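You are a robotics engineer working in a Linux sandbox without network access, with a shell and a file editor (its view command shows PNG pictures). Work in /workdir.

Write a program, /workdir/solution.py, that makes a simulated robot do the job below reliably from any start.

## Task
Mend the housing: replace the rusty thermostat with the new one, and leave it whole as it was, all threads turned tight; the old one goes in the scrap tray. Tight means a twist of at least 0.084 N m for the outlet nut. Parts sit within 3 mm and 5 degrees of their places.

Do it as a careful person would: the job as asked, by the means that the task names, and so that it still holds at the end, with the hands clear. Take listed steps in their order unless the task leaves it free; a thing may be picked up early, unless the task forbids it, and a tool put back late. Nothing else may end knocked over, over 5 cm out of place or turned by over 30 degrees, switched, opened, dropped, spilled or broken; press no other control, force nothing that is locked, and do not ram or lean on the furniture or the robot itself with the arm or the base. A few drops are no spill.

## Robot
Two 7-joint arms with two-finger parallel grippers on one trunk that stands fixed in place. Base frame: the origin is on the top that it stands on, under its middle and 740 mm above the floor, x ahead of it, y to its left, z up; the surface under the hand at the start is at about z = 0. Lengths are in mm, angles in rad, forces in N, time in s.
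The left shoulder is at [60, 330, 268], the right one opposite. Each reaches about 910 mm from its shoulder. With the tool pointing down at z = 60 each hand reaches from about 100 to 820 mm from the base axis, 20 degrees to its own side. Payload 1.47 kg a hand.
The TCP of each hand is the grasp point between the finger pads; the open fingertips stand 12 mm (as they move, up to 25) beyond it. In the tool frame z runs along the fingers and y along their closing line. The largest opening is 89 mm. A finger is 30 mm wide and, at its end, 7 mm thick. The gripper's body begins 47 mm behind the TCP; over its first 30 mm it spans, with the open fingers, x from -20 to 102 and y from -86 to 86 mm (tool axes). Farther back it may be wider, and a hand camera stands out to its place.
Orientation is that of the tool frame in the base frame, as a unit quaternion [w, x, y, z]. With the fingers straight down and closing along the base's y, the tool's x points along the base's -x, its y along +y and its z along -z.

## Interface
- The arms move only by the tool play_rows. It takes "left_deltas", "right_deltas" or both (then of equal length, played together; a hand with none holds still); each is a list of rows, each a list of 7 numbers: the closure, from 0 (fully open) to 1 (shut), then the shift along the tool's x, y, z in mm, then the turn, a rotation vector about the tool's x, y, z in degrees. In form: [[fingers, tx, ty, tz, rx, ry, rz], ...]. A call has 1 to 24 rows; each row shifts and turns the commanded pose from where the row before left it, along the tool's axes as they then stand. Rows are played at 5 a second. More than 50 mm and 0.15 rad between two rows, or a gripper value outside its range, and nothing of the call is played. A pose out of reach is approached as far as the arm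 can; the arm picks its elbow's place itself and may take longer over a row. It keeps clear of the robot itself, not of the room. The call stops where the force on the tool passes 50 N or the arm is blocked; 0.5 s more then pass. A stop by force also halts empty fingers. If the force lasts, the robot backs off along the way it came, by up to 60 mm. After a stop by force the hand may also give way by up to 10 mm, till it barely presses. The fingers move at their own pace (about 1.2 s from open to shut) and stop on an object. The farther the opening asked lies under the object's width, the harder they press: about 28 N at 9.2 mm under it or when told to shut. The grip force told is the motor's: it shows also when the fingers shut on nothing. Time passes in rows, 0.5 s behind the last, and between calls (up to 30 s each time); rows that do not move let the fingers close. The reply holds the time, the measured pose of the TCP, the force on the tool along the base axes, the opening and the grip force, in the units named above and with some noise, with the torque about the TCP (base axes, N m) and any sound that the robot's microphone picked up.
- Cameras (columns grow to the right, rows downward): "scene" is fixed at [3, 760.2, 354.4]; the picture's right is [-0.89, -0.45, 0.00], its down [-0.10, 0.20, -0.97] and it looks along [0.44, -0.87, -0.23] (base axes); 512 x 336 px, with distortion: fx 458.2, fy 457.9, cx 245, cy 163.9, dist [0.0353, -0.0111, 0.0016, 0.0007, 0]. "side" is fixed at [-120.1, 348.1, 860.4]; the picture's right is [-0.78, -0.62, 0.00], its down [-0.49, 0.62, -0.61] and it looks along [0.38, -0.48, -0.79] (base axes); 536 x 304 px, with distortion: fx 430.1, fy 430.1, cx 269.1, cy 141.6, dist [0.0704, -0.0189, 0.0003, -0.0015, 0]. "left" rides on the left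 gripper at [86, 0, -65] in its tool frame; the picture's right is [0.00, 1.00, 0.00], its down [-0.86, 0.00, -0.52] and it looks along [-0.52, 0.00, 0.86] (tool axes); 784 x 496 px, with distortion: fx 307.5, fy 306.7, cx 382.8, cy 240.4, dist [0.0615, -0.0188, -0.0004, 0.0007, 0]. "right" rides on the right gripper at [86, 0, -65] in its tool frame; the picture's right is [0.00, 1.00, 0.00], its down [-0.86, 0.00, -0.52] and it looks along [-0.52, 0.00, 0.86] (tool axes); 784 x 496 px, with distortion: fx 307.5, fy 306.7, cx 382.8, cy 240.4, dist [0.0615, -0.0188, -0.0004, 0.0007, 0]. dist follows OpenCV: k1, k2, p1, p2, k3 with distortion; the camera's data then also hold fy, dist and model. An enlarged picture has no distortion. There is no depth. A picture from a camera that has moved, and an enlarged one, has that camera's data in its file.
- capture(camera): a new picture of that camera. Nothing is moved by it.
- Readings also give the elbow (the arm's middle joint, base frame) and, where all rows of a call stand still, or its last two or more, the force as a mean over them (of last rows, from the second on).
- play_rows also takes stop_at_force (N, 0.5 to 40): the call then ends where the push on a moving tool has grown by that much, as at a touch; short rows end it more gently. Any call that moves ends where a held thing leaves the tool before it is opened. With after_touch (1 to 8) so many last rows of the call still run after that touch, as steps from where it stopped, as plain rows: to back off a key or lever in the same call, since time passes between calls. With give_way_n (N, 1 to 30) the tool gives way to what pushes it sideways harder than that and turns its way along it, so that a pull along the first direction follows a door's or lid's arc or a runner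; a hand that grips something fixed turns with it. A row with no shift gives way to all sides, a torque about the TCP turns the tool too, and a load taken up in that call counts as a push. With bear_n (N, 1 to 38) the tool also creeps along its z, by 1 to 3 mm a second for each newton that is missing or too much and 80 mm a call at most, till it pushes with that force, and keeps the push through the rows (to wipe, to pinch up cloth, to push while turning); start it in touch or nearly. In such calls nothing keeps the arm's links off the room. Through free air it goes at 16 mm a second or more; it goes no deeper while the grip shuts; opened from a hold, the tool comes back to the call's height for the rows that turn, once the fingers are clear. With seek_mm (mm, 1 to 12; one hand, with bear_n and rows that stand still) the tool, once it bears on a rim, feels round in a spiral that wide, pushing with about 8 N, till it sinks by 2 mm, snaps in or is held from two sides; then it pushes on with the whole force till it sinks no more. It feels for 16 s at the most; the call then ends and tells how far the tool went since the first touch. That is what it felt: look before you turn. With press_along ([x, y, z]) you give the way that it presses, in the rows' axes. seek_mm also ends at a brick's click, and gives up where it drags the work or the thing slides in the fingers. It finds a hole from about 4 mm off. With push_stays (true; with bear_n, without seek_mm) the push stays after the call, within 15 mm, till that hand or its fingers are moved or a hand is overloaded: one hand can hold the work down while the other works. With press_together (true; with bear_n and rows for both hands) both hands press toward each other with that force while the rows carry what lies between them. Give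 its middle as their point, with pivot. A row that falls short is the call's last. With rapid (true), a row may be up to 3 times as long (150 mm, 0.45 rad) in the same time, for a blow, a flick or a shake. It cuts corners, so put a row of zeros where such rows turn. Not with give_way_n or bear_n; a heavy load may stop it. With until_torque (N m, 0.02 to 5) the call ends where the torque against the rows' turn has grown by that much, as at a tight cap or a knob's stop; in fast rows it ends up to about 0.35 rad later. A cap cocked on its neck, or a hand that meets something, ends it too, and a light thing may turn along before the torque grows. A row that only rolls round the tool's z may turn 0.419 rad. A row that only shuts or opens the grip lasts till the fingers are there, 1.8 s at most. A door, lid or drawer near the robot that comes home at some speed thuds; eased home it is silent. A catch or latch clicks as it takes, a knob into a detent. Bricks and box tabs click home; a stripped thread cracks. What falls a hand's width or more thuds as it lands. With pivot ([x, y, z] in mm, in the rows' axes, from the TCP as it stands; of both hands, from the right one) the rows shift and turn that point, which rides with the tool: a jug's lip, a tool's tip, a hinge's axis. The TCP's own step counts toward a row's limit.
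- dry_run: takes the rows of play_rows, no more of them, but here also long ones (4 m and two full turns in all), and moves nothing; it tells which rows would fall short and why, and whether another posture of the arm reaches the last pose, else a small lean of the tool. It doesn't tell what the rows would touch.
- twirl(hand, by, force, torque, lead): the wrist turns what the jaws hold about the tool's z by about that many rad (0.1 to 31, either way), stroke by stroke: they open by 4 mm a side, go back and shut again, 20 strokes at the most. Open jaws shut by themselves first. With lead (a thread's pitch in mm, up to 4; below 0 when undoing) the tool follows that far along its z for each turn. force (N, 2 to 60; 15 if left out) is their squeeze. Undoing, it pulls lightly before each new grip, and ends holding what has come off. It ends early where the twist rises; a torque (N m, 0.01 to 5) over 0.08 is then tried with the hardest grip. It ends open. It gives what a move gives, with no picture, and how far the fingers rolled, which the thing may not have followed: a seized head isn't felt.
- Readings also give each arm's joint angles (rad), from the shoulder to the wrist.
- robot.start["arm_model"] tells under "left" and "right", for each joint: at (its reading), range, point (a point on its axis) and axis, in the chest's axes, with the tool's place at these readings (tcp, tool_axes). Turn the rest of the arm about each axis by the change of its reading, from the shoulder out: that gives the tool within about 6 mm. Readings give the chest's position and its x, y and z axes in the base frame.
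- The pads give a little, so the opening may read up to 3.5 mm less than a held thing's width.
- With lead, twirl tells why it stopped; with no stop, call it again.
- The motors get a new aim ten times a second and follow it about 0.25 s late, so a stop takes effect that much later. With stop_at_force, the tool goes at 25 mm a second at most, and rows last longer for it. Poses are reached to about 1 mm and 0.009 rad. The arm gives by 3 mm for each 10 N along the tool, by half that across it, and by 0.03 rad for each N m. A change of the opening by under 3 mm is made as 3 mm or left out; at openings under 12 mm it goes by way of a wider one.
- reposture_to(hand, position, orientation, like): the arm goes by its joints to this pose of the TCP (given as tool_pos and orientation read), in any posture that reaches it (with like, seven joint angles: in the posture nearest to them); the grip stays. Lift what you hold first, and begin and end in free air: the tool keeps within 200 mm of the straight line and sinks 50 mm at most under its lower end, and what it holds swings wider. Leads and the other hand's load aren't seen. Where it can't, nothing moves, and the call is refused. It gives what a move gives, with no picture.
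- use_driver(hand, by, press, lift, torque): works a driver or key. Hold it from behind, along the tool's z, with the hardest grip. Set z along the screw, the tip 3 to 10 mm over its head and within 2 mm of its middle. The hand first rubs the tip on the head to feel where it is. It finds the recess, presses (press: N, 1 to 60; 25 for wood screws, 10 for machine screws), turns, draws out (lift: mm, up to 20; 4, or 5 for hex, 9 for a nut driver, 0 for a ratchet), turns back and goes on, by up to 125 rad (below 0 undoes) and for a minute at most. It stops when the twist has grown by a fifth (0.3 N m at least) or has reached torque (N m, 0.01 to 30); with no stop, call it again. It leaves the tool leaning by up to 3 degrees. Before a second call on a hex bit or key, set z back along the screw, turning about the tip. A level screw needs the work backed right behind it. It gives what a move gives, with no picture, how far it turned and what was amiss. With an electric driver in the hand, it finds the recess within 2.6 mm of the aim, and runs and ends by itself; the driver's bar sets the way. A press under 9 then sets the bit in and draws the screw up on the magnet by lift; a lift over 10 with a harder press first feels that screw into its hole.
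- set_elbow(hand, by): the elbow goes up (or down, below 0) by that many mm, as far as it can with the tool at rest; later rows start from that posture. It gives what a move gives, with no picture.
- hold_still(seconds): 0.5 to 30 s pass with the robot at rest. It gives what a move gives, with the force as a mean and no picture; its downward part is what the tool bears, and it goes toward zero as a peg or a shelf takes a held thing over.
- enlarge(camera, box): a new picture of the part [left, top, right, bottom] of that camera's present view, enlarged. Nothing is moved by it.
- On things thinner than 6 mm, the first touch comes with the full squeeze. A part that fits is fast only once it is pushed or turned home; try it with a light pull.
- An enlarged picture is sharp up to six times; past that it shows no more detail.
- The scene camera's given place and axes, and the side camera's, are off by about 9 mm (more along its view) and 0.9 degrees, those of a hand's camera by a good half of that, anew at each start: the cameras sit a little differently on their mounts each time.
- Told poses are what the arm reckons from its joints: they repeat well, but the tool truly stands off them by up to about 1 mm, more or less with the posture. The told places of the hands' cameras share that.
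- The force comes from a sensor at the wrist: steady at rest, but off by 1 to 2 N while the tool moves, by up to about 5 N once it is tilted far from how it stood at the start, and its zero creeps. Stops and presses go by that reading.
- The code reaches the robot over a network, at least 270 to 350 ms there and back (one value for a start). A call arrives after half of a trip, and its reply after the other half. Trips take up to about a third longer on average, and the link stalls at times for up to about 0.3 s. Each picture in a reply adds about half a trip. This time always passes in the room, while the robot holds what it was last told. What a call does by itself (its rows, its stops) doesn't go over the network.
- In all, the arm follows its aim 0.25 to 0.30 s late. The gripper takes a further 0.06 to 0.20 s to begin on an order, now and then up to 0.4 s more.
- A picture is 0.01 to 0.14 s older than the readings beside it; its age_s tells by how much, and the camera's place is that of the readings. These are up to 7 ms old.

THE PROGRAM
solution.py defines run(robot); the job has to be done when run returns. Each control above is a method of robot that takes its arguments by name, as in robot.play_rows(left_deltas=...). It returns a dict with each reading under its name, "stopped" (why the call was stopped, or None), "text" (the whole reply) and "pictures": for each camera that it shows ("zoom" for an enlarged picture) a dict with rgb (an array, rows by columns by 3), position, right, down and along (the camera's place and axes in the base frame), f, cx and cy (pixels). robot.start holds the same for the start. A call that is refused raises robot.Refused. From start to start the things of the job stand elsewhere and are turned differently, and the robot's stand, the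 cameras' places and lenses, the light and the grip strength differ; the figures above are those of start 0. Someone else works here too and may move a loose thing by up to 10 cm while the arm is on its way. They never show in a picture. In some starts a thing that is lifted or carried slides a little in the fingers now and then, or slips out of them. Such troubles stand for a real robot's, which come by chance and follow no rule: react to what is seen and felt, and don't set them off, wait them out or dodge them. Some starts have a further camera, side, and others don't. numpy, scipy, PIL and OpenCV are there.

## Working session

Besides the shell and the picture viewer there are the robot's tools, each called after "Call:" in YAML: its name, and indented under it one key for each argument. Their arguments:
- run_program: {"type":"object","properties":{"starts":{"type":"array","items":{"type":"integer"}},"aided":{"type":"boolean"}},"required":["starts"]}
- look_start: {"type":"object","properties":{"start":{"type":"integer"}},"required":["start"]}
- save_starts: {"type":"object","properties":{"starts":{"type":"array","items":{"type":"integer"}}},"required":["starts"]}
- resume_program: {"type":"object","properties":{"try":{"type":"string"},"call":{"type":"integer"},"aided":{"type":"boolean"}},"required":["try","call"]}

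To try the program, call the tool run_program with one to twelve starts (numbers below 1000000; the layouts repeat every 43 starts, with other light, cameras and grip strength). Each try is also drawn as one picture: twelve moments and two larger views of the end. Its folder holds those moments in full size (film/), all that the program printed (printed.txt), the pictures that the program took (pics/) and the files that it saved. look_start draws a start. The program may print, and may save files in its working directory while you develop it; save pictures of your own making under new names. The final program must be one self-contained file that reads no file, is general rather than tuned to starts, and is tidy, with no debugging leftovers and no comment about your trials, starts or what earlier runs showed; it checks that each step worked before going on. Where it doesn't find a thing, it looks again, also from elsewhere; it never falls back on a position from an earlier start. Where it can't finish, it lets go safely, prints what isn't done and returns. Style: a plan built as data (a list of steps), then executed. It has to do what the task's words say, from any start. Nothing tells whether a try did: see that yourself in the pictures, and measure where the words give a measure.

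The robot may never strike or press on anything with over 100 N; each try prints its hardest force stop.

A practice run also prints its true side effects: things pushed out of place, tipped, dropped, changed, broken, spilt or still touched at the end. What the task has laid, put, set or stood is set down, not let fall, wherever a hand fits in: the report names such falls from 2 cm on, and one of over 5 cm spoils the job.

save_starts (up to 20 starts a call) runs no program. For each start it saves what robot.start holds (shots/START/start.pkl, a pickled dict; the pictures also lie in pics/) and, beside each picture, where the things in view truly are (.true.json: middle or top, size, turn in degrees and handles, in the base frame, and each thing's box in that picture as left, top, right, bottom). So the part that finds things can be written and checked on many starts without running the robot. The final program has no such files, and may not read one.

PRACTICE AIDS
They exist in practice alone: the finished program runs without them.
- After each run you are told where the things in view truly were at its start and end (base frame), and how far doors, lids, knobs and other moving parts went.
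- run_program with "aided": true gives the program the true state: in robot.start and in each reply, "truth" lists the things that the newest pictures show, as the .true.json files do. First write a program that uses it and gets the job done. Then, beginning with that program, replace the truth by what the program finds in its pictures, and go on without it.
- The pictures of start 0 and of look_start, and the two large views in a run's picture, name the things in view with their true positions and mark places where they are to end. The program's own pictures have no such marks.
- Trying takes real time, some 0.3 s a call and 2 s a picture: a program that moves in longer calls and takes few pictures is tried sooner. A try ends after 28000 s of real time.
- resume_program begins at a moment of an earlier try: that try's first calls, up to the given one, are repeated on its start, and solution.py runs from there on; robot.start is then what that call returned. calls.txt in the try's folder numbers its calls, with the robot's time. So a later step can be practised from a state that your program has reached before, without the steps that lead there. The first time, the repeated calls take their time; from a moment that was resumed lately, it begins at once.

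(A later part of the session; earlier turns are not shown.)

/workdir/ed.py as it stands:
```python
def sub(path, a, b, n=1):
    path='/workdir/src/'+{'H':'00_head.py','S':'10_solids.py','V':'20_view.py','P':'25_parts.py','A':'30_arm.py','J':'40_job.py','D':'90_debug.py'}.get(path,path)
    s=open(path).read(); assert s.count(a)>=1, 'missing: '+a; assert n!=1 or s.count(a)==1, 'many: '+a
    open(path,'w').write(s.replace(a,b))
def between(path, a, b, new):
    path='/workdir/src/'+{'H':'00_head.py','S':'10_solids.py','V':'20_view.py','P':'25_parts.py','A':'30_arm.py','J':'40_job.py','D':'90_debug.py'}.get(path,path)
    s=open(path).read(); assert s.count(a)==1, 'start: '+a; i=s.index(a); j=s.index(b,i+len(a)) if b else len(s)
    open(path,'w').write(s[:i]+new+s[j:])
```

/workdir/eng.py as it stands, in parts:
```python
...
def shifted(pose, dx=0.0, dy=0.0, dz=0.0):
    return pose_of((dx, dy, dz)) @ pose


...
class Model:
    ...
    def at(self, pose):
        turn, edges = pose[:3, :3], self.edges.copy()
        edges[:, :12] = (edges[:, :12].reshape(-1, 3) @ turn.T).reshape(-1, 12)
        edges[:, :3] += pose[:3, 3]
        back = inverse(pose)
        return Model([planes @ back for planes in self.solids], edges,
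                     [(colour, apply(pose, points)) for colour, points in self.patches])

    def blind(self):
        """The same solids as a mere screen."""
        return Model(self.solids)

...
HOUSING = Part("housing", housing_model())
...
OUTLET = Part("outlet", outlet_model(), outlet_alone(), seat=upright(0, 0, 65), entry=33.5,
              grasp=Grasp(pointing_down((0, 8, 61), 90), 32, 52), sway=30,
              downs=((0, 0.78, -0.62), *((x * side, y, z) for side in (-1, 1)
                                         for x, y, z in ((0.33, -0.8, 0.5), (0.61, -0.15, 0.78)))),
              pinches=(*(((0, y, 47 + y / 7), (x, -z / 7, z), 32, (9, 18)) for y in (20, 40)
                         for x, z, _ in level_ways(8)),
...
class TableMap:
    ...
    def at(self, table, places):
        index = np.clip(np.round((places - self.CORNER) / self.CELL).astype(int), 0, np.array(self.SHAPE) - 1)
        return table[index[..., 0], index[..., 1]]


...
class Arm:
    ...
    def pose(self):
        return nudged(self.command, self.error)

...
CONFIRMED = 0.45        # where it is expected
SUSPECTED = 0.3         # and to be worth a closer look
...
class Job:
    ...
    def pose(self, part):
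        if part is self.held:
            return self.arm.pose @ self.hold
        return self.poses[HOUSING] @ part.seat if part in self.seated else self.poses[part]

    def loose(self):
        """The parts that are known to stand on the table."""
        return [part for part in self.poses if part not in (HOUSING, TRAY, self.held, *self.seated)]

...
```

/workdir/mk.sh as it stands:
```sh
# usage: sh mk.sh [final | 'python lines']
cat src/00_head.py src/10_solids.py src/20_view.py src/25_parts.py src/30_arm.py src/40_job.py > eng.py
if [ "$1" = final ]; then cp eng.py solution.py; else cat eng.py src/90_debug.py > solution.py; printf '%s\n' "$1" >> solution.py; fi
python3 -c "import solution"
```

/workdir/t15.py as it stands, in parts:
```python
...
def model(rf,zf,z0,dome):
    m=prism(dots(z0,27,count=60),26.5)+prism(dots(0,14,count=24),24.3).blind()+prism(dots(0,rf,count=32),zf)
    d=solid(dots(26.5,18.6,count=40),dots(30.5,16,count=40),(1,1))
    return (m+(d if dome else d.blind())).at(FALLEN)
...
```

```bash
cd /workdir && cat src/90_debug.py; cat x4.py; cat t29.py; cat dv.py; diff src_040/40_job.py src/40_job.py; diff src_040/25_parts.py src/25_parts.py | head -120
```

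```text
# ================================================================ development harness
import pickle, os, sys, time, traceback, inspect
np.set_printoptions(suppress=True, precision=2, linewidth=200)
_ALL = {p.name: p for p in (HOUSING, TRAY, *NUTS, OUTLET, GASKET, RUSTY, NEW)}
_S = dict(calls=0, t=0.0, pics=0, truth=[])
def _f(p): return f"[{p[0,3]:.1f} {p[1,3]:.1f} {p[2,3]:.1f} y{yaw_of(p):.1f} t{min(tilt_of(p),180-tilt_of(p)) if tilt_of(p)>150 else tilt_of(p):.1f}]"
class _Rob:
    def __init__(s, r): s._r = r; s.start = r.start; s.Refused = r.Refused
    def __getattr__(s, n):
        f = getattr(s._r, n)
        def g(**k):
            _S['calls'] += 1
            rep = f(**k)
            if n == 'dry_run': print('       dry', len(list(k.values())[0]), rep['text'][:150].replace('\n', ' '))
            elif n not in ('play_rows', 'capture', 'hold_still'): print(f"{rep.get('time', 0):6.1f} #{_S['calls']} {n} {k} ->", {q: rep.get(f"{k.get('hand')}_{q}") for q in ('tool_pos', 'elbow', 'wrist_torque', 'gripper_width')}, *[l[:300] for l in rep['text'].split('\n') if not l.startswith(('left_', 'right_', 'chest', 'time'))])
            _S['t'] = rep.get('time', _S['t']); _S['truth'] = rep.get('truth', _S['truth']); _S['last'] = rep
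            return rep
        return g
def _who(n=2):
    return '<'.join(fr.function for fr in inspect.stack(0)[1:8] if not fr.function.startswith('_') and fr.function not in ('attempt','run','<genexpr>','<listcomp>'))[:40]
_play = Arm.play
def _dplay(self, rows, **o):
    r = _play(self, rows, **o)
    ex = [l[:130] for l in _S['last']['text'].split('\n') if not l.startswith(('left_', 'right_', 'chest', 'time', 'hardest')) and 'joints allow' not in l]
    print(f"{_S['t']:6.1f} #{_S['calls']} {self.side[0]} {_who():28s} {_f(self.pose)} told-cmd {self.told()[:3,3]-self.command[:3,3]} F {self.reading('wrist_force')} Tz {self.reading('wrist_torque')[2]} w {self.width} q3,7 {math.degrees(self.reading('joint angles')[2]):.0f} {math.degrees(self.reading('joint angles')[6]):.0f}", *ex)
    return r
Arm.play = _dplay
_look = Arm.look
def _dlook(self, free=True):
    v = _look(self, free); _S['pics'] += 1; v.n = _S['calls']
    pic = dict(_S['last']['pictures'][self.side]); pic['rgb'] = cv2.imencode('.png', np.asarray(pic['rgb']))[1]
    pickle.dump(dict(pic=pic, pose=v.pose, tool=v.tool, w=self.width, truth=_S['truth']), open(f"v{v.n}.pkl", 'wb'))
    print(f"       #{v.n} look err {self.error}", ' '.join(f"<{t['name']} {t['centre']} {t['yaw']} {t['tilt']}>" for t in _S['truth'] if 'centre' in t and not any(k in t['name'] for k in ('leaflet', 'board', 'tray'))))
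    return v
Arm.look = _dlook
_fit = fit; _FITS = []
def fit(model, pose, views, spread, screen=Model(), reaches=(14, 6, 3, 2, 2)):
    p, s = _fit(model, pose, views, spread, screen, reaches)
    if len(reaches) > 3:
        name = next((k for k, q in _ALL.items() if q.model is model), 'model')
        print(f"           fit {name} {_f(p)} sup {s:.2f} moved {p[:3,3]-pose[:3,3]}")
        _FITS.append((views[0].n, name, p, s, pose))
    return p, s
def _state(job):
    enc = lambda d: {k.name: v for k, v in d.items()}
    st = {k: v for k, v in job.__dict__.items() if k not in ('arms', 'arm', 'table', 'poses', 'scores', 'seated', 'held', 'upset', 'grasped')}
    return dict(rest=st, arms=[{k: v for k, v in a.__dict__.items() if k != 'robot'} for a in job.arms], arm=job.arm and job.arm.side,
                table=job.table.__dict__, poses=enc(job.poses), scores=enc(job.scores), seated=[p.name for p in job.seated], held=job.held and job.held.name, calls=_S['calls'], upset=[p.name for p in job.upset], grasped=job.grasped and dict(job.grasped.__dict__))
def _restore(robot, path):
    st = pickle.load(open(path, 'rb')); job = Job.__new__(Job); job.__dict__.update(st['rest'])
    job.arms = []
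    for d in st['arms']:
        a = Arm.__new__(Arm); a.__dict__.update(d); a.robot = robot; job.arms.append(a)
    job.arm = next((a for a in job.arms if a.side == st['arm']), None)
    job.table = TableMap(); job.table.__dict__.update(st['table'])
    job.poses = {_ALL[k]: v for k, v in st['poses'].items() if k in _ALL}; job.scores = {_ALL[k]: v for k, v in st['scores'].items() if k in _ALL}
    job.seated = {_ALL[k] for k in st['seated']}; job.held = _ALL.get(st['held']); _S['calls'] = st['calls']
    job.upset = {_ALL[k] for k in st.get('upset', [])}; job.__dict__.setdefault('balks', []); job.grasped = Grasp(**st['grasped']) if st.get('grasped') else None
    return job
_fh = Job.follow_hold
def _dfh(self, view):
    h = self.hold; _fh(self, view); d = inverse(h) @ self.hold
    if length(d[:3, 3]) > 2 or length(turn_of(d)) > 3: print('SLIDE', self.held.name, d[:3, 3], turn_of(d))
Job.follow_hold = _dfh
_attempt = attempt
def attempt(job, *step):
    i = [s[0] for s in PLAN].index(step[0])
    pickle.dump(_state(job), open(f'state{i}.pkl', 'wb'))
    print(f"=== STEP {i} {step[0]} after call {_S['calls']} t {_S['t']} cpu {time.process_time():.0f}")
    if i >= _STOP:
        if _EXPERIMENT: _EXPERIMENT(job)
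        raise KeyboardInterrupt
    r = _attempt(job, *step)
    if i == 2: print('MOUNT', job.arm.mount[:3, 3], turn_of(job.arm.mount), _f(job.poses[HOUSING]), {k.name: (_f(job.poses[k]), round(v, 2)) for k, v in job.scores.items()})
    return r
_run = run
def run(robot):
    global Job
    robot = _Rob(robot); out = sys.stdout; sys.stdout = open('log.txt', 'w', buffering=1)
    try:
        if _RESUME:
            job = _restore(robot, _RESUME[0]); _S['job'] = job
            if _EXPERIMENT: _EXPERIMENT(job)
            else:
                for step in PLAN[_RESUME[1]:]:
                    if not attempt(job, *step): print('NOT DONE'); break
        else: _run(robot)
    except KeyboardInterrupt: print('STOPPED HERE', _S['calls'])
    except Exception: traceback.print_exc(file=sys.stdout)
    pickle.dump(_FITS, open('fits.pkl', 'wb')); print('END', _S['t'], _S['calls'], 'pics', _S['pics'], 'cpu', time.process_time())
    sys.stdout = out; L = open('log.txt').read().split('\n')
    print('\n'.join([l[:120] for l in L if l.startswith(('setback', 'NOT DONE', 'END', 'STOPPED', 'SLIDE')) or 'Error' in l][-5:]))
def _drop(job, speed=(0, 0, 0)):
    """Let the held thing fall while the hand moves at that speed (mm a row, base axes)."""
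    arm = job.arm; local = np.array(speed, float) @ arm.command[:3, :3]; rows = [arm.row(local)] * 2
    arm.opening = min(job.grasped.width + 14, FULL_OPENING); rows += [arm.row(local)] * 3 + [arm.row()] * 2
    arm.play(rows); arm.grip(0)
def _tr(job, key):
    v = job.arm.look(); return v, [(t['centre'], t['yaw'], t['tilt'], t['size']) for t in _S['truth'] if key in t['name'] and 'centre' in t]
_STOP = 99; _RESUME = None; _EXPERIMENT = None
def _slipped(part, step, call, last=99):
    def go(job):
        _S['calls'] = call
        arm = job.arm; arm.readings.update(arm.robot.start); arm.command = arm.told(); arm.error = np.zeros(6); arm.opening = 0
        job.seated.discard(part); job.held, job.hold, job.grasped = part, inverse(part.grasp.tool), part.grasp
        try: job.check_hold()
        except Setback as e:
            print('setback', e)
            job.recover(e, part)
        for s in PLAN[step:last + 1]:
            if not attempt(job, *s): print('NOT DONE'); break
    return go
_D = dict(left=None, step=None, job=None, todo=None, rnd=None)
_lift0 = Job.lift
def _lift(self, part, height):
    _lift0(self, part, height)
    if _D['step'] in _D['todo'] and (part is not OUTLET or height == 14 or _D['step'] == 11):
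        _D['left'] = int(_D['rnd'].integers(4, 34)); _D['job'] = self
Job.lift = _lift
_play1 = Arm.play
def _play2(self, rows, **o):
    job = _D['job']
    if _S['t'] > _LIMIT: raise KeyboardInterrupt
    if _D['left'] is None or job.held is None or 'peel' in _who() and 'lift' in _who() or rows[0][0] < 1:
        if job and job.held is None: _D['left'] = None
        return _play1(self, rows, **o)
    if _D['left'] >= len(rows):
        _D['left'] -= len(rows); return _play1(self, rows, **o)
    k = _D['left']; _D['left'] = None; _D['todo'].discard(_D['step'])
    c = float(np.clip(1 - (job.grasped.width + 12) / FULL_OPENING, 0, 1))
    _play1(self, rows[:k] + [[c] + r[1:] for r in rows[k:k + 3]] + [[c] + [0] * 6] * 2 + [self.row()], **o); _play1(self, [self.row()])
    print('TESTDROP', job.held.name, _f(job.pose(job.held)))
    return 'test drop'
Arm.play = _play2
_attempt1 = attempt
def attempt(job, *step):
    if _D['todo'] is None:
        s = int(os.getcwd().split('start')[-1]) if 'start' in os.getcwd() else int(abs(job.arms[0].command[0, 3]) * 10)
        _D['rnd'] = np.random.default_rng(s); _D['todo'] = set(_D['rnd'].choice(_STEPS, _NDROP, replace=False).tolist()); print('TODO', _D['todo'])
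    _D['step'] = [s[0] for s in PLAN].index(step[0]); _D['left'] = None
    return _attempt1(job, *step)
_LIMIT = 1500; _STEPS = [4, 5, 6, 7, 8, 9, 10, 11, 12, 13]; _NDROP = 4
# offline: lumps in the look-out pictures and sighting in the close pairs after each drop
from dv import *
import solution as s, re, glob, io, contextlib, time, sys
class R: start=None
KEY={'first nut':'nut','second nut':'nut','outlet':'water','gasket':'gasket','rusty thermostat':'rusty','new thermostat':'new th'}
STEP={3:s.NEW,4:s.NUTS[0],5:s.NUTS[1],6:s.OUTLET,7:s.GASKET,8:s.RUSTY,9:s.NEW,10:s.GASKET,11:s.OUTLET,12:s.NUTS[0],13:s.NUTS[1]}
def cases(pattern):
    for d in sorted(glob.glob(f'runs/{pattern}')):
        run=d[5:]; st=None; who=''; far=[]; close=[]; done=set()
        for l in open(d+'/log.txt'):
            if m:=re.match(r'=== STEP (\d+)',l): st=int(m[1]); far=[]; close=[]
            elif m:=re.match(r' *[\d.]+ #\d+ \w (\S+)',l): who=m[1]
            elif l.startswith('setback'): far=[]; close=[]
            elif m:=re.match(r' +#(\d+) look',l):
                if 'close_look' in who or 'close_views' in who:
                    close.append(int(m[1]))
                    if len(close)==2: yield run,st,list(far),close; close=[]
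                elif 'search' in who: far.append(int(m[1]))
if __name__=='__main__':
  seen=set(); ims=[]
  for run,st,far,close in cases(sys.argv[1]):
    part=STEP[st]; vs=[V(run,n) for n in close]; mid=(vs[0].tool[:3,3]+vs[1].tool[:3,3])/2
    T=[t for t in vs[0].truth if KEY[part.name] in t['name'] and 'centre' in t]
    if not T: continue
    t=min(T,key=lambda t:length(np.array(t['centre'][:2])-mid[:2])); c=np.array(t['centre'],float)
    key=(run,part.name,tuple((c//8).astype(int)))
    if length(c[:2]-mid[:2])>75 or key in seen: continue
    seen.add(key)
    j=s._restore(R,f'runs/{run}/state{st}.pkl'); j.seated.discard(part); j.upset.add(part); t0=time.time()
    with contextlib.redirect_stdout(io.StringIO()):
        fv=[V(run,n) for n in far[:2]]; tr=[j.traces(part,v) for v in fv]
        rank=[[round(length(p[:2]-c[:2])) for p in j.lumps(part,tr[:k+1],fv[0].tool[:3,3],(130,220)[k])] for k in range(len(tr))]
        t1=time.time(); pose,sc=j.sighting(part,vs,c+(8,-8,0))
    print(run[4:],close[0],part.name,'true',c.astype(int),t['tilt'],'|',pose is not None and f(pose),round(sc,2),'lumps',rank,'%.0f+%.0fs'%(t1-t0,time.time()-t1),flush=True)
from eng import *
import pickle
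def campose(pic):
    T=np.eye(4); R=np.c_[pic['right'],pic['down'],pic['along']]; u,s,vt=np.linalg.svd(R); T[:3,:3]=u@vt; T[:3,3]=pic['position']; return T
CAM=np.eye(4); CAM[:3,:3]=np.c_[[0,1,0],[-.8565,0,-.5162],[-.5162,0,.8565]]; CAM[:3,3]=[86,0,-65]
def load(run,name,w=88.8):
    d=pickle.load(open(f'/workdir/runs/{run}/{name}.pkl','rb')); pic=d['pic']; T=campose(pic); st=d['st']; h=d.get('h')
    if h:
        w=st[h+'_gripper_width']; q=st[h+'_orientation']; tool=np.eye(4); tool[:3,:3]=Rotation.from_quat([*q[1:],q[0]]).as_matrix(); tool[:3,3]=st[h+'_tool_pos']
    else: tool=T@inverse(CAM)
    v=View(pic,T,fingers(w).at(tool)); v.told=T; v.tool=tool; v.truth=st.get('truth',[]); v.name=run+'/'+name; v.w=w
    return v
def draw(v,items,scale=2,box=None,screen=Model(),pad=30):
    L=[Lines(v,m,p,2,screen) for m,p in items]
    px=np.concatenate([l.pixels for l in L])
    if box is None:
        if len(px)==0: box=[0,0,784,496]
        else:
            lo=np.maximum(px.min(0)-pad,0).astype(int); hi=np.minimum(px.max(0)+pad,v.size).astype(int); box=[*lo,*hi]
    x0,y0,x1,y1=box; scale=min(784/(x1-x0),600/(y1-y0))
    im=(255*(v.rgb[y0:y1,x0:x1]/255.)**0.75).astype(np.uint8)
    im=cv2.resize(im,None,fx=scale,fy=scale,interpolation=cv2.INTER_CUBIC)
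    for l in L:
        if not len(l.pixels): continue
        o,c=l.matches()
        for p,oo,cc in zip(l.pixels,o,c):
            q=((p-[x0,y0]+0.5)*scale-0.5)*16
            cv2.circle(im,(int(q[0]),int(q[1])),16,(0,255,0) if cc>0.5 and abs(oo)<0.8 else (255,0,0),-1,cv2.LINE_AA,4)
    out=np.zeros((600,784,3),np.uint8); im=im[:600,:784]; out[:im.shape[0],:im.shape[1]]=im
    cv2.putText(out,getattr(v,'name',''),(5,18),0,0.6,(255,255,0),1)
    return out
def sheet(ims,nc=2,name='/tmp/o.png'):
    ims=list(ims)
    while len(ims)%nc: ims.append(ims[0]*0)
    im=np.vstack([np.hstack(ims[i:i+nc]) for i in range(0,len(ims),nc)])
    if im.shape[1]>1600: im=cv2.resize(im,None,fx=1600/im.shape[1],fy=1600/im.shape[1],interpolation=cv2.INTER_AREA)
    cv2.imwrite(name,im[...,::-1])
def V(run,n):
    d=pickle.load(open(f'/workdir/runs/{run}/v{n}.pkl','rb')); pic=dict(d['pic']); pic['rgb']=cv2.imdecode(pic['rgb'],1)
    v=View(pic,d['pose'],fingers(d['w']).at(d['tool']),d['tool']); v.truth=d['truth']; v.name=f'{run}/{n}'; v.w=d["w"]; v.n=n; return v
def F(run): return pickle.load(open(f'/workdir/runs/{run}/fits.pkl','rb'))
def f(p): return f"[{p[0,3]:.1f} {p[1,3]:.1f} {p[2,3]:.1f} y{yaw_of(p):.1f} t{tilt_of(p):.1f}]"
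np.set_printoptions(suppress=True, precision=2, linewidth=200)
106c106,107
<         models = [p.model.blind().at(self.pose(p)) for p in (HOUSING, *self.seated) if p not in parts]
---
>         tall = [HOUSING, *self.seated] + [OUTLET] * (OUTLET in self.loose() and OUTLET not in self.upset)
>         models = [p.model.blind().at(shifted(self.pose(p), dz=-0.8)) for p in tall if p not in parts]
137c138
<         pose, score = recognise([view], part, model, around, radius, screen, slack, taken=self.look_alikes(part))
---
>         pose, score = recognise(view, part, model, around, radius, screen, slack, taken=self.look_alikes(part))
145,157c146,163
<     def sighting(self, part, views, around, radius):
<         """The pose, tipped or raised as it may be, in which pictures show a loose part best, and how well."""
<         screen, head_room, best = self.screen(views[0], part), self.head_room(), (None, 0.0)
<         heights = range(0, 100, 6) if radius < 250 and len(views) > 1 else [0]
<         for index, rest in enumerate(rests(part)):
<             form = lying(part, rest)
<             pose, score = recognise(views, form, form.model, around, radius, screen, 1.5, 5, heights,
<                                     self.look_alikes(part))
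<             if score - 0.03 * bool(index) > best[1] and self.table.at(head_room, pose[:2, 3]) > 0:
<                 best = pose @ rest, score
<             if best[1] > 0.85:
<                 break
<         return best
---
>     def traces(self, part, view):
>         twins = [other.model.blind().at(self.pose(other)) for other in {*self.poses, *self.seated}
>                  if other is not part and other.colour == part.colour]
>         return Traces(view, part.colour, total(twins) + SENSOR.at(self.poses[HOUSING]), self.screen(view, part))
> 
>     def lumps(self, part, traces, around, radius):
>         """Places within the arm's room where pictures show something that may be a part."""
>         room = (self.head_room() > 0) & (self.table.distance(self.poses[HOUSING][:3, 3]) < 400)
>         room &= self.table.cells[..., 0] > 60
>         return lumps(traces, part.size, around, radius, lambda cells: self.table.at(room, cells))
> 
>     def sighting(self, part, views, around):
>         """The pose, tipped or raised as it may be, in which close pictures show a loose part, and how well."""
>         traces, seat = [self.traces(part, view) for view in views], self.poses[HOUSING] @ part.seat
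>         guesses = [shifted(seat, dz=dz) for dz in (5, part.entry) if length(around[:2] - seat[:2, 3]) < part.size]
>         for place in self.lumps(part, traces, around, 30 + part.size / 2)[:1]:
>             guesses += tumbled(part.model, traces, place, part.size)
>         return settle(part, views, guesses, self.screen(views[0], part)) if guesses else (None, 0.0)
188c194
<         views, self.arm.opening = [], 60
---
>         traces, tried, self.arm.opening = [], [], 60
191,197c197,199
<             views.append(self.arm.look())
<             self.table.add(views[-1])
<             pose, score = self.sighting(part, views[-2:], around, radius)
<             if score >= SUSPECTED and not (score > 0.7 and stands(pose) and part not in NUTS):
<                 pose, score = self.close_look(part, pose)
<             if score >= SEEN:
<                 self.poses[part] = pose
---
>             view = self.arm.look()
>             self.table.add(view)
>             if part is NEW and not self.balks and self.spot(part, view, around, radius, least=0.75):
198a201,208
>             traces.append(self.traces(part, view))
>             places = self.lumps(part, traces[-2:], around, radius) or self.lumps(part, traces[-1:], around, radius)
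>             for place in [p for p in places if all(length(p - other) > part.size for other in tried)][:2]:
>                 tried.append(place)
>                 pose, score = self.sighting(part, self.close_views(part, place), place)
>                 if score >= SEEN:
>                     self.poses[part] = pose
>                     return
201,206c211,215
<     def close_look(self, part, pose):
<         """Measure a sighted part in two pictures from side by side, as low as the hand safely gets."""
<         arm, obstacles, points, views = self.arm, self.obstacles(), apply(pose, part.model.edges[:, :3]), []
<         middle = points.mean(axis=0)
<         pairs = [[self.above(apply(upright(*middle, yaw), (30, y, 0)), height, yaw) for y in (-35, 35)]
<                  for yaw in range(0, 360, 20) for height in (points[:, 2].max() + 70, 175)]
---
>     def close_views(self, part, place):
>         """Two pictures of a place from side by side, as low as the hand safely gets."""
>         arm, obstacles, views = self.arm, self.obstacles(), []
>         pairs = [[self.above(apply(upright(*place, yaw), (30, y, 0)), height, yaw) for y in (-35, 35)]
>                  for yaw in range(0, 360, 20) for height in (place[2] + 2 * part.size + 55, 175 + part.size / 2)]
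213,216c222
<         pose, score = fit(part.model, pose, views, (3, 3, 3, 3, 3, 3), self.screen(views[0], part))
<         if score > 0.75 and part not in NUTS:
<             return pose, score
<         return max((pose, score - 0.05), self.sighting(part, views, middle, 40), key=lambda result: result[1])
---
>         return views
443c449
<         if support < (SUSPECTED if part in self.seated else CONFIRMED):
---
>         if support < CONFIRMED:
571c577
<             pose, score = recognise([view], HOUSING, model, place, 130, slack=3)
---
>             pose, score = recognise(view, HOUSING, model, place, 130, slack=3)
689c695
<             if colour_share(view, coloured(part), self.measure(part, view), np.mean) < SUSPECTED:
---
>             if part.shows(view, self.measure(part, view)) < SUSPECTED:
27a28,42
>     @property
>     def colour(self):
>         return (self.model + self.alone).patches[0][0]
> 
>     @property
>     def size(self):
>         """How far it reaches from its middle."""
>         points = self.model.edges[:, :3]
>         return np.linalg.norm(points - points.mean(axis=0), axis=1).max()
> 
>     def shows(self, view, pose):
>         """The share of it that has its colour in a picture, if it is at a pose."""
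>         points = [points for colour, points in (self.model + self.alone).patches if colour == self.colour]
>         return view.has(self.colour, apply(pose, np.concatenate(points))).mean()
> 
48a64
> SENSOR = prism(dots(26, 14, count=12), 48).blind().at(pose_of((0, 0, 28), (90, 0, 0)))
78,92d93
< def coloured(part):
<     """The part's model with all its own colours."""
<     return Model(part.model.solids, part.model.edges,
<                  [entry for entry in (part.model + part.alone).patches if entry[0] != "table"])
< 
< 
< def lying(part, rest):
<     """The part as a thing that stands in this rest on anything of another colour."""
<     model = coloured(part).at(rest)
<     points = model.edges[::5, :3]
<     around = ring(points[:, 2].mean(), *np.c_[points[:, :2], np.full(len(points), 4 + part.radius / 6)], sides=16)
<     model += patch("not " + model.patches[0][0], around)
<     return dataclasses.replace(part, model=model, period=360 if 1 < tilt_of(rest) < 179 else part.period)
< 
< 
106,107c107,108
< def colour_share(view, model, pose, of=min):
<     """How well the patches of a model show their colours; by default, the least fitting one."""
---
> def colour_share(view, model, pose):
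>     """How well the least fitting patch of a model shows its colour."""
110c111
<     return of([float(view.has(colour, apply(pose, points)).mean()) for colour, points in model.patches])
---
>     return min(float(view.has(colour, apply(pose, points)).mean()) for colour, points in model.patches)
113,114c114,115
< def recognise(views, part, model, around, radius, screen=Model(), slack=1.0, tilt=0.2, heights=(0,), taken=()):
<     """The pose near a place where a part shows best, and how well (0 if nowhere).
---
> def recognise(view, part, model, around, radius, screen=Model(), slack=1.0, taken=()):
>     """The upright pose near a place where a part shows best, and how well (0 if nowhere).
119c120
<     for place in likely_places(views, model, around, radius, yaws, heights, 2.5 if part.radius < 30 else 4):
---
>     for place in likely_places(view, model, around, radius, yaws, 2.5 if part.radius < 30 else 4):
123,124c124,125
<         spread = (3 + 2 * slack, 3 + 2 * slack, 2 * slack, tilt, tilt, 6)
<         rough = [fit(model, place @ upright(0, 0, 0, turn), views, spread, screen, (14, 6, 3)) for turn in turns]
---
>         spread = (3 + 2 * slack, 3 + 2 * slack, 2 * slack, 0.2, 0.2, 6)
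>         rough = [fit(model, place @ upright(0, 0, 0, turn), [view], spread, screen, (14, 6, 3)) for turn in turns]
126,127c127,128
<         pose, support = fit(model, pose, views, (1, 1, slack, tilt / 2, tilt / 2, 3), screen, (5, 3, 2, 2))
<         score = support * min(1.0, max(colour_share(view, model, pose) for view in views) / 0.45)
---
>         pose, support = fit(model, pose, [view], (1, 1, slack, 0.1, 0.1, 3), screen, (5, 3, 2, 2))
>         score = support * min(1.0, colour_share(view, model, pose) / 0.45)
130a132,144
> 
> 
> def settle(part, views, guesses, screen):
>     """The best of several rough poses of a part after a fit of its edges, and how well it shows."""
>     shift, turn = part.size / 25, 5 + 30 / part.size
>     spread = np.array([shift] * 3 + [turn] * 3)
>     spins = np.arange(0, part.period, 20) if part.round else [0]
>     rough = [fit(part.model, guess @ upright(0, 0, 0, spin), views, spread, screen, (10, 5, 3))
>              for guess in guesses for spin in spins]
>     rough.sort(key=lambda result: -result[1])
>     fine = [fit(part.model, pose, views, spread / 1.5, screen, (8, 5, 3, 2, 2)) for pose, _ in rough[:4]]
>     return max(((pose, support * min(1, max(part.shows(view, pose) for view in views) / 0.3)) for pose, support in fine),
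>                key=lambda result: result[1])
```

```bash
cd /workdir && nproc && (python3 t29.py '040_start1[34]*' > /tmp/a.txt 2>&1 & python3 t29.py '040_start1[56]*' > /tmp/b.txt 2>&1 & python3 t29.py '03[678]_*' > /tmp/c.txt 2>&1; wait); cat /tmp/a.txt /tmp/b.txt /tmp/c.txt
```

```text
2
start130 47 first nut true [583 -34   5] 0 | [582.4 -33.1 -0.1 y-61.7 t2.1] 0.88 lumps [[2, 117]] 3+11s
start130 300 second nut true [405 112   5] 0 | [404.2 111.9 -0.0 y-8.8 t1.9] 0.87 lumps [[2]] 2+11s
start130 360 second nut true [554 -75   5] 0 | [554.0 -74.9 0.1 y55.7 t1.5] 0.91 lumps [[241], []] 5+11s
start131 19 new thermostat true [338 -23  21] 0 | [338.1 -22.6 -0.0 y38.7 t0.6] 0.88 lumps [[4]] 2+28s
start131 129 outlet true [ 681 -100   26] 141 | [657.7 -80.5 51.3 y-81.3 t141.0] 0.8 lumps [[], [321, 264, 381]] 3+12s
start134 253 outlet true [313  69  41] 69 | [298.5 54.3 68.7 y-54.9 t168.6] 0.26 lumps [[9], [145, 223, 6, 230]] 4+11s
start137 210 gasket true [202 -39   9] 9 | False 0.0 lumps [[19]] 2+4s
start140 163 rusty thermostat true [269 -49  22] 64 | [296.4 -52.6 31.3 y-7.2 t95.7] 0.47 lumps [[3, 177]] 1+23s
start142 81 second nut true [277  -4  18] 90 | [279.4 -3.3 17.5 y-163.5 t152.4] 0.57 lumps [[4]] 2+11s
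start146 20 new thermostat true [330 -67  21] 0 | [321.9 -67.6 42.5 y-4.2 t160.1] 0.43 lumps [[7]] 2+27s
start146 163 rusty thermostat true [652   9  23] 63 | [640.5 25.7 14.2 y11.1 t64.2] 0.76 lumps [[2]] 1+13s
start146 279 outlet true [ 434 -177   26] 141 | [435.1 -177.2 58.1 y109.8 t151.1] 0.26 lumps [[43], [380, 47]] 1+7s
start146 304 outlet true [526 -86  38] 53 | [548.8 -83.2 22.6 y98.1 t36.7] 0.23 lumps [[132], [314, 134]] 2+5s
start146 424 second nut true [298 196   5] 0 | [296.6 195.3 0.5 y-5.6 t3.4] 0.85 lumps [[5]] 1+2s
start150 55 first nut true [399  31   5] 0 | [399.5 31.0 0.5 y-177.0 t1.9] 0.84 lumps [[1]] 3+10s
start150 312 second nut true [484 -94   5] 0 | [484.1 -94.0 0.0 y27.5 t1.2] 0.8 lumps [[2]] 3+12s
start150 335 second nut true [415 -35   5] 0 | [415.1 -35.0 -0.3 y-173.9 t0.3] 0.91 lumps [[93], []] 5+12s
start156 43 first nut true [356   8   5] 0 | [355.9 6.9 0.7 y74.2 t1.7] 0.93 lumps [[1]] 3+10s
start156 80 second nut true [303  66   5] 0 | [304.1 65.9 -0.5 y-63.9 t1.2] 0.85 lumps [[1]] 2+13s
start158 55 first nut true [294 185   5] 0 | [294.7 184.5 0.4 y36.1 t2.3] 0.85 lumps [[3]] 3+13s
start158 141 outlet true [ 297 -178   26] 141 | [280.2 -168.5 50.7 y-22.6 t128.6] 0.26 lumps [[254, 15, 167]] 1+11s
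start158 164 outlet true [ 136 -157   26] 141 | [106.8 -111.7 54.4 y143.0 t121.2] 0.28 lumps [[377, 158, 314], []] 3+8s
start158 190 outlet true [272 -76  38] 57 | [283.7 -101.1 18.2 y23.1 t17.2] 0.29 lumps [[220, 90, 174], []] 3+12s
start158 324 outlet true [375  85  26] 141 | [366.4 122.4 42.7 y-61.1 t105.6] 0.24 lumps [[28]] 2+9s
start158 348 outlet true [231 -78  38] 53 | [237.4 -103.9 20.8 y9.1 t19.5] 0.24 lumps [[193], [230]] 3+9s
start158 478 second nut true [331  89   5] 0 | [331.1 88.2 1.8 y162.6 t2.6] 0.87 lumps [[1]] 3+12s
start161 247 outlet true [531 113  41] 39 | [526.6 157.6 67.4 y-78.2 t137.3] 0.22 lumps [[39]] 1+10s
start161 282 outlet true [ 652 -128   37] 0 | [630.8 -107.9 31.7 y-108.1 t128.1] 0.21 lumps [[24]] 2+11s
start55 115 outlet true [ 533 -200   26] 141 | [513.9 -177.3 51.1 y172.7 t141.3] 0.87 lumps [[35], [43]] 3+11s
start55 197 outlet true [351 -87  26] 141 | [364.0 -54.8 54.7 y82.4 t123.6] 0.24 lumps [[190], [274]] 3+10s
start55 258 outlet true [ 504 -147   26] 141 | [533.7 -147.0 51.3 y40.7 t141.3] 0.83 lumps [[156], []] 3+9s
start55 282 outlet true [369 -87  26] 141 | [397.5 -97.1 51.1 y21.2 t141.5] 0.88 lumps [[12], []] 4+12s
start55 115 outlet true [ 533 -200   26] 141 | [529.9 -202.7 32.6 y108.4 t145.9] 0.22 lumps [[35], [44]] 3+11s
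start55 141 outlet true [ 563 -206   26] 141 | [583.9 -181.5 59.0 y-168.1 t159.5] 0.21 lumps [[], [148, 23, 363, 81]] 4+12s
start55 161 outlet true [ 445 -106   26] 141 | [426.9 -82.6 50.6 y-10.4 t141.8] 0.56 lumps [[6]] 2+10s
start55 186 outlet true [ 513 -168   38] 55 | [547.2 -186.5 29.8 y35.3 t54.8] 0.73 lumps [[97], [195]] 3+10s
start20 23 new thermostat true [ 461 -125   22] 64 | [442.1 -124.8 12.6 y-179.0 t62.7] 0.68 lumps [[]] 2+22s
start31 19 new thermostat true [263  97  22] 64 | [244.9 90.8 12.8 y131.9 t63.9] 0.74 lumps [[4]] 2+31s
start31 320 second nut true [280  49   5] 0 | [280.0 49.0 0.0 y17.0 t2.1] 0.92 lumps [[1]] 3+9s
start50 249 first nut true [370  -1   5] 0 | [369.6 -1.4 0.8 y-55.0 t1.4] 0.94 lumps [[1]] 2+8s
start73 82 second nut true [240 201   5] 0 | [239.6 200.2 2.4 y-58.8 t4.7] 0.87 lumps [[2]] 2+5s
start73 183 new thermostat true [364 246  23] 63 | [348.9 235.6 13.8 y-35.7 t63.9] 0.76 lumps [[4]] 1+12s
```

```bash
cd /workdir && mkdir -p src_e4 && cp src/*.py src_e4/ && diff src_040/20_view.py src/20_view.py | grep -v '^>' | head -90; diff src_040/10_solids.py src/10_solids.py; diff src_040/30_arm.py src/30_arm.py; diff src_040/90_debug.py src/90_debug.py;  diff src_040/00_head.py src/00_head.py; sed -n 143,218p src_040/40_job.py
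```

```text
56,57c56,57
<     def has(self, colour, points, unseen=0.0):
<         """1 where a point's pixel has the colour and 0 where not."""
---
62,63c62
<         fits = self.colours[colour.removeprefix("not ")][rows, columns] != colour.startswith("not ")
<         found[shown] = np.where(self.covered[rows, columns], unseen, fits)
---
66,69c65,71
<     @functools.cached_property
<     def covered(self):
<         """The pixels that the hand and its load take up."""
<         columns, rows = np.meshgrid(*(np.arange(4, n, 8) for n in self.size))
---
73,74c75,80
<         mask = self.screen.hides(far, self.eye).reshape(rows.shape).astype(np.uint8)
<         return cv2.resize(mask, tuple(self.size), interpolation=cv2.INTER_NEAREST) > 0
---
169,170c175,176
< def likely_places(views, model, around, radius, yaws, heights, cell, count=3):
<     """The upright poses near a place at which the pictures best show the model's colours."""
---
178,179c184
<         points = np.c_[xs.ravel(), ys.ravel(), np.full(xs.size, z)]
<         found = math.prod(view.has(colour, points, unseen=0.3 ** (1 / len(views))) for view in views)
---
187,194c192,194
<     best, choice = np.zeros((side, side)), np.zeros((side, side, 2))
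<     for height, yaw in itertools.product(heights, yaws):
<         pose = upright(0, 0, height, yaw)
<         score = math.prod(0.1 + agreement(colour, apply(pose, points)) for colour, points in model.patches)
<         score *= 0.9 if height else 1
<         choice[score > best] = height, yaw
<         best = np.maximum(best, score)
<     places = []
---
199c199
<         places.append(upright(xs[i + margin, 0], ys[0, j + margin], *choice[i, j]))
---
201a202,269
        return score

    def sighting(self, part, views, around, radius):
        """The pose, tipped or raised as it may be, in which pictures show a loose part best, and how well."""
        screen, head_room, best = self.screen(views[0], part), self.head_room(), (None, 0.0)
        heights = range(0, 100, 6) if radius < 250 and len(views) > 1 else [0]
        for index, rest in enumerate(rests(part)):
            form = lying(part, rest)
            pose, score = recognise(views, form, form.model, around, radius, screen, 1.5, 5, heights,
                                    self.look_alikes(part))
            if score - 0.03 * bool(index) > best[1] and self.table.at(head_room, pose[:2, 3]) > 0:
                best = pose @ rest, score
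            if best[1] > 0.85:
                break
        return best

    def lookouts(self, part):
        """Tool poses to look for a thing from, with the middle and radius of the search."""
        arm, housing = self.arm, self.poses[HOUSING][:3, 3]
        if part in self.poses:
            place = self.poses[part][:3, 3]
            yield self.above(place, TRAVEL_HEIGHT), place, 130
            yield self.above(place, 300, arm.easy_yaw(place)), place, 220
        middle = (housing + arm.shoulder) / 2
        for place in (housing, middle + 0.3 * (housing - middle)):
            for roll in (-110, 0, 110):
                yield self.above(place, 340, arm.easy_yaw(place) + roll), place, 450

    def locate(self, part):
        """Go over a thing and find it, from elsewhere if need be."""
        for lookout, around, radius in self.lookouts(part):
            self.go(lookout)
            view = self.arm.look()
            if part is not HOUSING and self.spot(part, view, around, radius):
                return view
            pose = self.follow(part, view) if part in self.poses and radius < 300 else None
            if pose is not None:
                self.poses[part] = pose
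                return view
            if part is HOUSING and self.spot(part, view, around, radius):
                return view
        raise Setback(f"the {part.name} is nowhere to be seen")

    def search(self, part):
        """Find a loose part however it lies: first from above, then from two places close by."""
        views, self.arm.opening = [], 60
        for lookout, around, radius in self.lookouts(part):
            self.go(lookout)
            views.append(self.arm.look())
            self.table.add(views[-1])
            pose, score = self.sighting(part, views[-2:], around, radius)
            if score >= SUSPECTED and not (score > 0.7 and stands(pose) and part not in NUTS):
                pose, score = self.close_look(part, pose)
            if score >= SEEN:
                self.poses[part] = pose
                return
        raise Setback(f"the {part.name} is nowhere to be seen")

    def close_look(self, part, pose):
        """Measure a sighted part in two pictures from side by side, as low as the hand safely gets."""
        arm, obstacles, points, views = self.arm, self.obstacles(), apply(pose, part.model.edges[:, :3]), []
        middle = points.mean(axis=0)
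        pairs = [[self.above(apply(upright(*middle, yaw), (30, y, 0)), height, yaw) for y in (-35, 35)]
                 for yaw in range(0, 360, 20) for height in (points[:, 2].max() + 70, 175)]
        for tool in max(pairs, key=lambda pair: min(self.ease(tool, obstacles) - 0.2 * tool[2, 3] for tool in pair)):
            if not views:
                self.go(tool)
            elif arm.feel(tool, 12, step=10):
                raise Balk(tool, "the hand met something while it looked")
            views.append(arm.look())
        pose, score = fit(part.model, pose, views, (3, 3, 3, 3, 3, 3), self.screen(views[0], part))
        if score > 0.75 and part not in NUTS:
            return pose, score
        return max((pose, score - 0.05), self.sighting(part, views, middle, 40), key=lambda result: result[1])

    def follow_hold(self, view):
```

```bash
cd /workdir && cat t28.py; cat t25.py; cat t27.py; cat lm.sh; cat sb.py
```

```text
from dv import *
import re,sys
def views_after(run,k=-1):
    L=open(f'runs/{run}/log.txt').read().split('\n'); i=[j for j,l in enumerate(L) if l.startswith('TESTDROP')][k]
    return [int(m[1]) for l in L[i:] if (m:=re.match(r' +#(\d+) look',l))]
if __name__=='__main__':
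  ims=[]
  for s,key in ((134,'water'),(137,'gasket'),(140,'rusty'),(142,'nut'),(156,'gasket')):
    run=f'040_start{s}'; ns=views_after(run)[:9]; fits=F(run)
    vs=[V(run,n) for n in ns]; t=[t for t in vs[0].truth if key in t['name']][-1]; c=np.array([t['centre']],float)
    print(s,t['centre'],t['yaw'],t['tilt'],[(n,max([round(x[3],2) for x in fits if x[0]==n and x[1]!='xx' and length(x[2][:2,3]-c[0,:2])<45],default=None)) for n in ns])
    good=sorted([v for v in vs if v.inside(v.project(c),60)[0]],key=lambda v:length(v.eye-c[0]))
    for v in (good[0],good[-1] if len(good)<3 else good[2]):
        x,y=v.project(c)[0]; r=int(307*95/length(v.eye-c[0])); P=np.pad(v.rgb,((300,300),(300,300),(0,0)))
        im=cv2.resize(P[int(y)+300-r:int(y)+300+r,int(x)+300-r:int(x)+300+r],(400,400),interpolation=cv2.INTER_CUBIC); im=(255*(im/255.)**.75).astype(np.uint8); cv2.putText(im,v.name[4:],(5,18),0,0.6,(255,255,0),1); ims.append(im)
  sheet(ims,4)
from dv import *
import solution as s, io, contextlib
class R:
    start=None; Refused=Exception
    def dry_run(**k): return {'text':'every row is in reach'}
j=s._restore(R,'runs/037_start55/state6.pkl'); part=s.OUTLET
p=[x for x in F('037_start55') if x[1]=='outlet' and 183<x[0]<192][-1][2]; print(f(p)); j.poses[part]=p
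obst=j.obstacles(); spot=j.free_spot(part); print(spot)
M=sorted(s.moves(part,p),key=lambda m:m.cost-j.ease(p@m.grasp.tool,obst))
for m in M[:8]:
    t=p@m.grasp.tool
    print(round(m.cost),round(j.ease(t,obst)),f(t),'rel',round(tilt_of(m.release)),round(lean_of(m.release@m.grasp.tool)),j.clear(t,m.grasp.opening,part,p),j.arm.can(s.backed(t,45),t),
      [(round(j.ease(pl@m.grasp.tool,obst)),j.clear(pl@m.grasp.tool,m.grasp.opening,part,pl),j.arm.can(t,pl@m.grasp.tool)) for pl in j.places(spot,m.release,m.grasp.tool)[:3]])
import pickle,glob
from dv import *
import solution as s
class R: start=None
for d in ['runs/040_start153']+sorted(glob.glob('runs/040_start1[346]*'))+sorted(glob.glob('runs/038_start*')):
    j=s._restore(R,d+'/state0.pkl'); out=[]
    for a in j.arms:
        q=np.degrees(a.reading('joint angles')); out.append(f"{a.side[0]} {f(a.command)} q{q.round(0)[[0,2,4,6]]} roll {a.sign*a.roll(a.command):.0f}")
    print(d[9:],*out)
# usage: sh lm.sh run start truth-regex [from-line]  -> moves only
K="$3" python3 - "$1" "$2" <<'P'
import sys,re,os
last=None
for l in open(f'runs/{sys.argv[1]}_start{sys.argv[2]}/log.txt'):
    l=l.rstrip()
    if ' fit ' in l[:16] or 'set_elbow' in l or 'dry' in l[:12] and 'every row' in l: continue
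    m=re.match(r' +#(\d+) look',l)
    if m:
        t=' '.join(x[1].replace('.0','').replace(',','') for x in re.findall(r'<([a-z ]+) (\[[^>]*)>',l) if re.search(os.environ['K'],x[0]))
        if t!=last: print(f'   #{m[1]} truth {t}'); last=t
        continue
    m=re.match(r' *([\d.]+) #(\d+) \w (\S+) +(\[[^]]*\]).* F (\[[^]]*\]).* w (\S+) q3,7 (\S+ \S+)(.*)',l)
    if m:
        who=[w for w in m[3].split('<') if w not in ('travel','go')]
        if not os.environ.get('ALL') and not m[8].strip() and who[0]!='grip' and not ('turn_over' in m[3] and who[0]=='feel'): continue
        print(f"{float(m[1]):.0f} #{m[2]} {'<'.join(who[:2])} {m[4]} w{m[6]} q{m[7]}{m[8][:22]}")
    else: print(l[:170])
P
import sys,re,glob
run=sys.argv[1]
for d in sorted(glob.glob(f'runs/{run}_start*')):
    if len(sys.argv)>2 and d.split('start')[1] not in sys.argv[2:]: continue
    L=open(d+'/log.txt').read().split('\n')
    tw=[[float(x) for x in re.findall(r'-?[\d.]+',l)] for l in L if l.startswith('twists')]
    print('##',d[5:],'twists',[round(max(sum(t[i:i+3])/3 for i in range(len(t)-2)),2) for t in tw])
    for i,l in enumerate(L):
        if l.startswith('setback'):
            key={'nut':'nut','new th':'new th','rusty':'rusty','gasket':'gasket','outlet':'water'}
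            k=next((v for a,v in key.items() if a in l.split(')')[0]),'zzz')
            for x in L[max(0,i-7):i+1]:
                x=re.sub(r'<([a-z]+ [a-z]+) (\[[^>]*)>',lambda m:'<'+m[2].replace('.0','').replace(',','')+'>' if k in m[1] or 'housing' in m[1] else '',x)
                x=re.sub(r'told-cmd \[[^]]*\] | Tz \S+|look err \[[^]]*\]|<travel|<go','',x); print('   ',re.sub(' +',' ',x)[:150])
```

```bash
cd /workdir && cp src_040/*.py src/ && cat > e5.py <<'E'
from ed import *
sub('J','''        models = [p.model.blind().at(self.pose(p)) for p in (HOUSING, *self.seated) if p not in parts]
''','''        tall = [HOUSING, *self.seated] + [OUTLET] * (OUTLET in self.loose() and OUTLET not in self.upset)
        models = [p.model.blind().at(shifted(self.pose(p), dz=-0.8)) for p in tall if p not in parts]
''')
sub('J','if support < (SUSPECTED if part in self.seated else CONFIRMED):','if support < CONFIRMED:')
E
python3 e5.py && sh mk.sh '' && cat t26.py && python3 t28.py
```

```text
# colour share and support of seated / not seated parts in logged views
from dv import *
import glob,os,re,collections
import solution as s, io, contextlib
class R: start=None
res=collections.defaultdict(list)
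for run in sorted(os.path.basename(r) for r in glob.glob('runs/033_start*')):
    log=open(f'runs/{run}/log.txt').read()
    if 'NOT DONE' in log or not os.path.exists(f'runs/{run}/state14.pkl'): continue
    steps={int(m[1]):int(m[2]) for m in re.finditer(r'=== STEP (\d+) .* after call (\d+)',log)}
    ns=sorted(int(os.path.basename(p)[1:-4]) for p in glob.glob(f'runs/{run}/v*.pkl'))
    L=log.split('\n')
    def test(tag,st,part,n,seat_before):
        j=s._restore(R,f'runs/{run}/state{st}.pkl'); v=V(run,n); j.seated.add(part); j.held=None
        with contextlib.redirect_stdout(io.StringIO()):
            try: j.follow_housing(v); p=j.measure(part,v) if 0 else None
            except s.Setback: res[tag,part.name].append('nohousing'); return
            try: p=j.measure(part,v); ok=1
            except s.Setback: p=j.pose(part); ok=0
        res[tag,part.name].append((ok,round(s.colour_share(v,s.coloured(part),p),2)))
    for st,part in ((9,s.NEW),(10,s.GASKET),(11,s.OUTLET)):
        test('on',st+1,part,max(n for n in ns if n<=steps[st+1]),1)
    for st,part in ((12,s.NUTS[0]),(13,s.NUTS[1])):
        c=[int(re.search(r'#(\d+)',l)[1]) for l in L if 'let_go<put_on' in l and steps[st]<int(re.search(r'#(\d+)',l)[1])<steps[st+1]][-1]
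        test('on',st+1,part,min(n for n in ns if n>c),1)
    # from the look-out over the housing
    for st,part in ((4,s.NUTS[0]),(5,s.NUTS[1]),(6,s.OUTLET),(7,s.GASKET)):
        test('far on',st,part,min(n for n in ns if n>steps[st]),1)
    test('far off',6,s.NUTS[0],min(n for n in ns if n>steps[6]),0)
    test('far off',7,s.OUTLET,min(n for n in ns if n>steps[7]),0)
    n=[n for n in ns if n>steps[8]][1]; test('far on',8,s.RUSTY,n,1); test('far off',8,s.GASKET,n,0)
    c=[int(re.search(r'#(\d+)',l)[1]) for l in L if '<insert' in l and steps[9]<int(re.search(r'#(\d+)',l)[1])][0]
    test('off',9,s.RUSTY,min(n for n in ns if n>c),0)
for k,v in res.items(): print(k,v)
134 [313.0, 69.0, 41.0] -71.0 69 [(244, None), (246, 0.31), (248, 0.31), (250, 0.33), (253, 0.3), (255, None), (258, 0.27), (261, 0.14), (263, None)]
137 [202.0, -39.0, 9.0] -174.0 9 [(205, None), (207, 0.87), (210, 0.79), (212, None), (216, None), (218, 0.84), (221, 0.81), (223, None), (227, None)]
140 [269.0, -49.0, 22.0] 91.0 64 [(156, None), (158, None), (160, 0.64), (163, 0.34), (165, None), (167, 0.59), (170, 0.38), (172, None), (174, 0.7)]
142 [277.0, -4.0, 18.0] 54.0 90 [(77, None), (79, 0.71), (81, 0.84), (83, None), (86, None), (88, 0.82), (90, 0.82), (92, None), (95, None)]
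156 [502.0, 14.0, 42.0] 36.0 62 [(198, None), (200, None), (202, None), (204, None), (206, None), (208, None), (212, None), (214, None), (216, None)]
```

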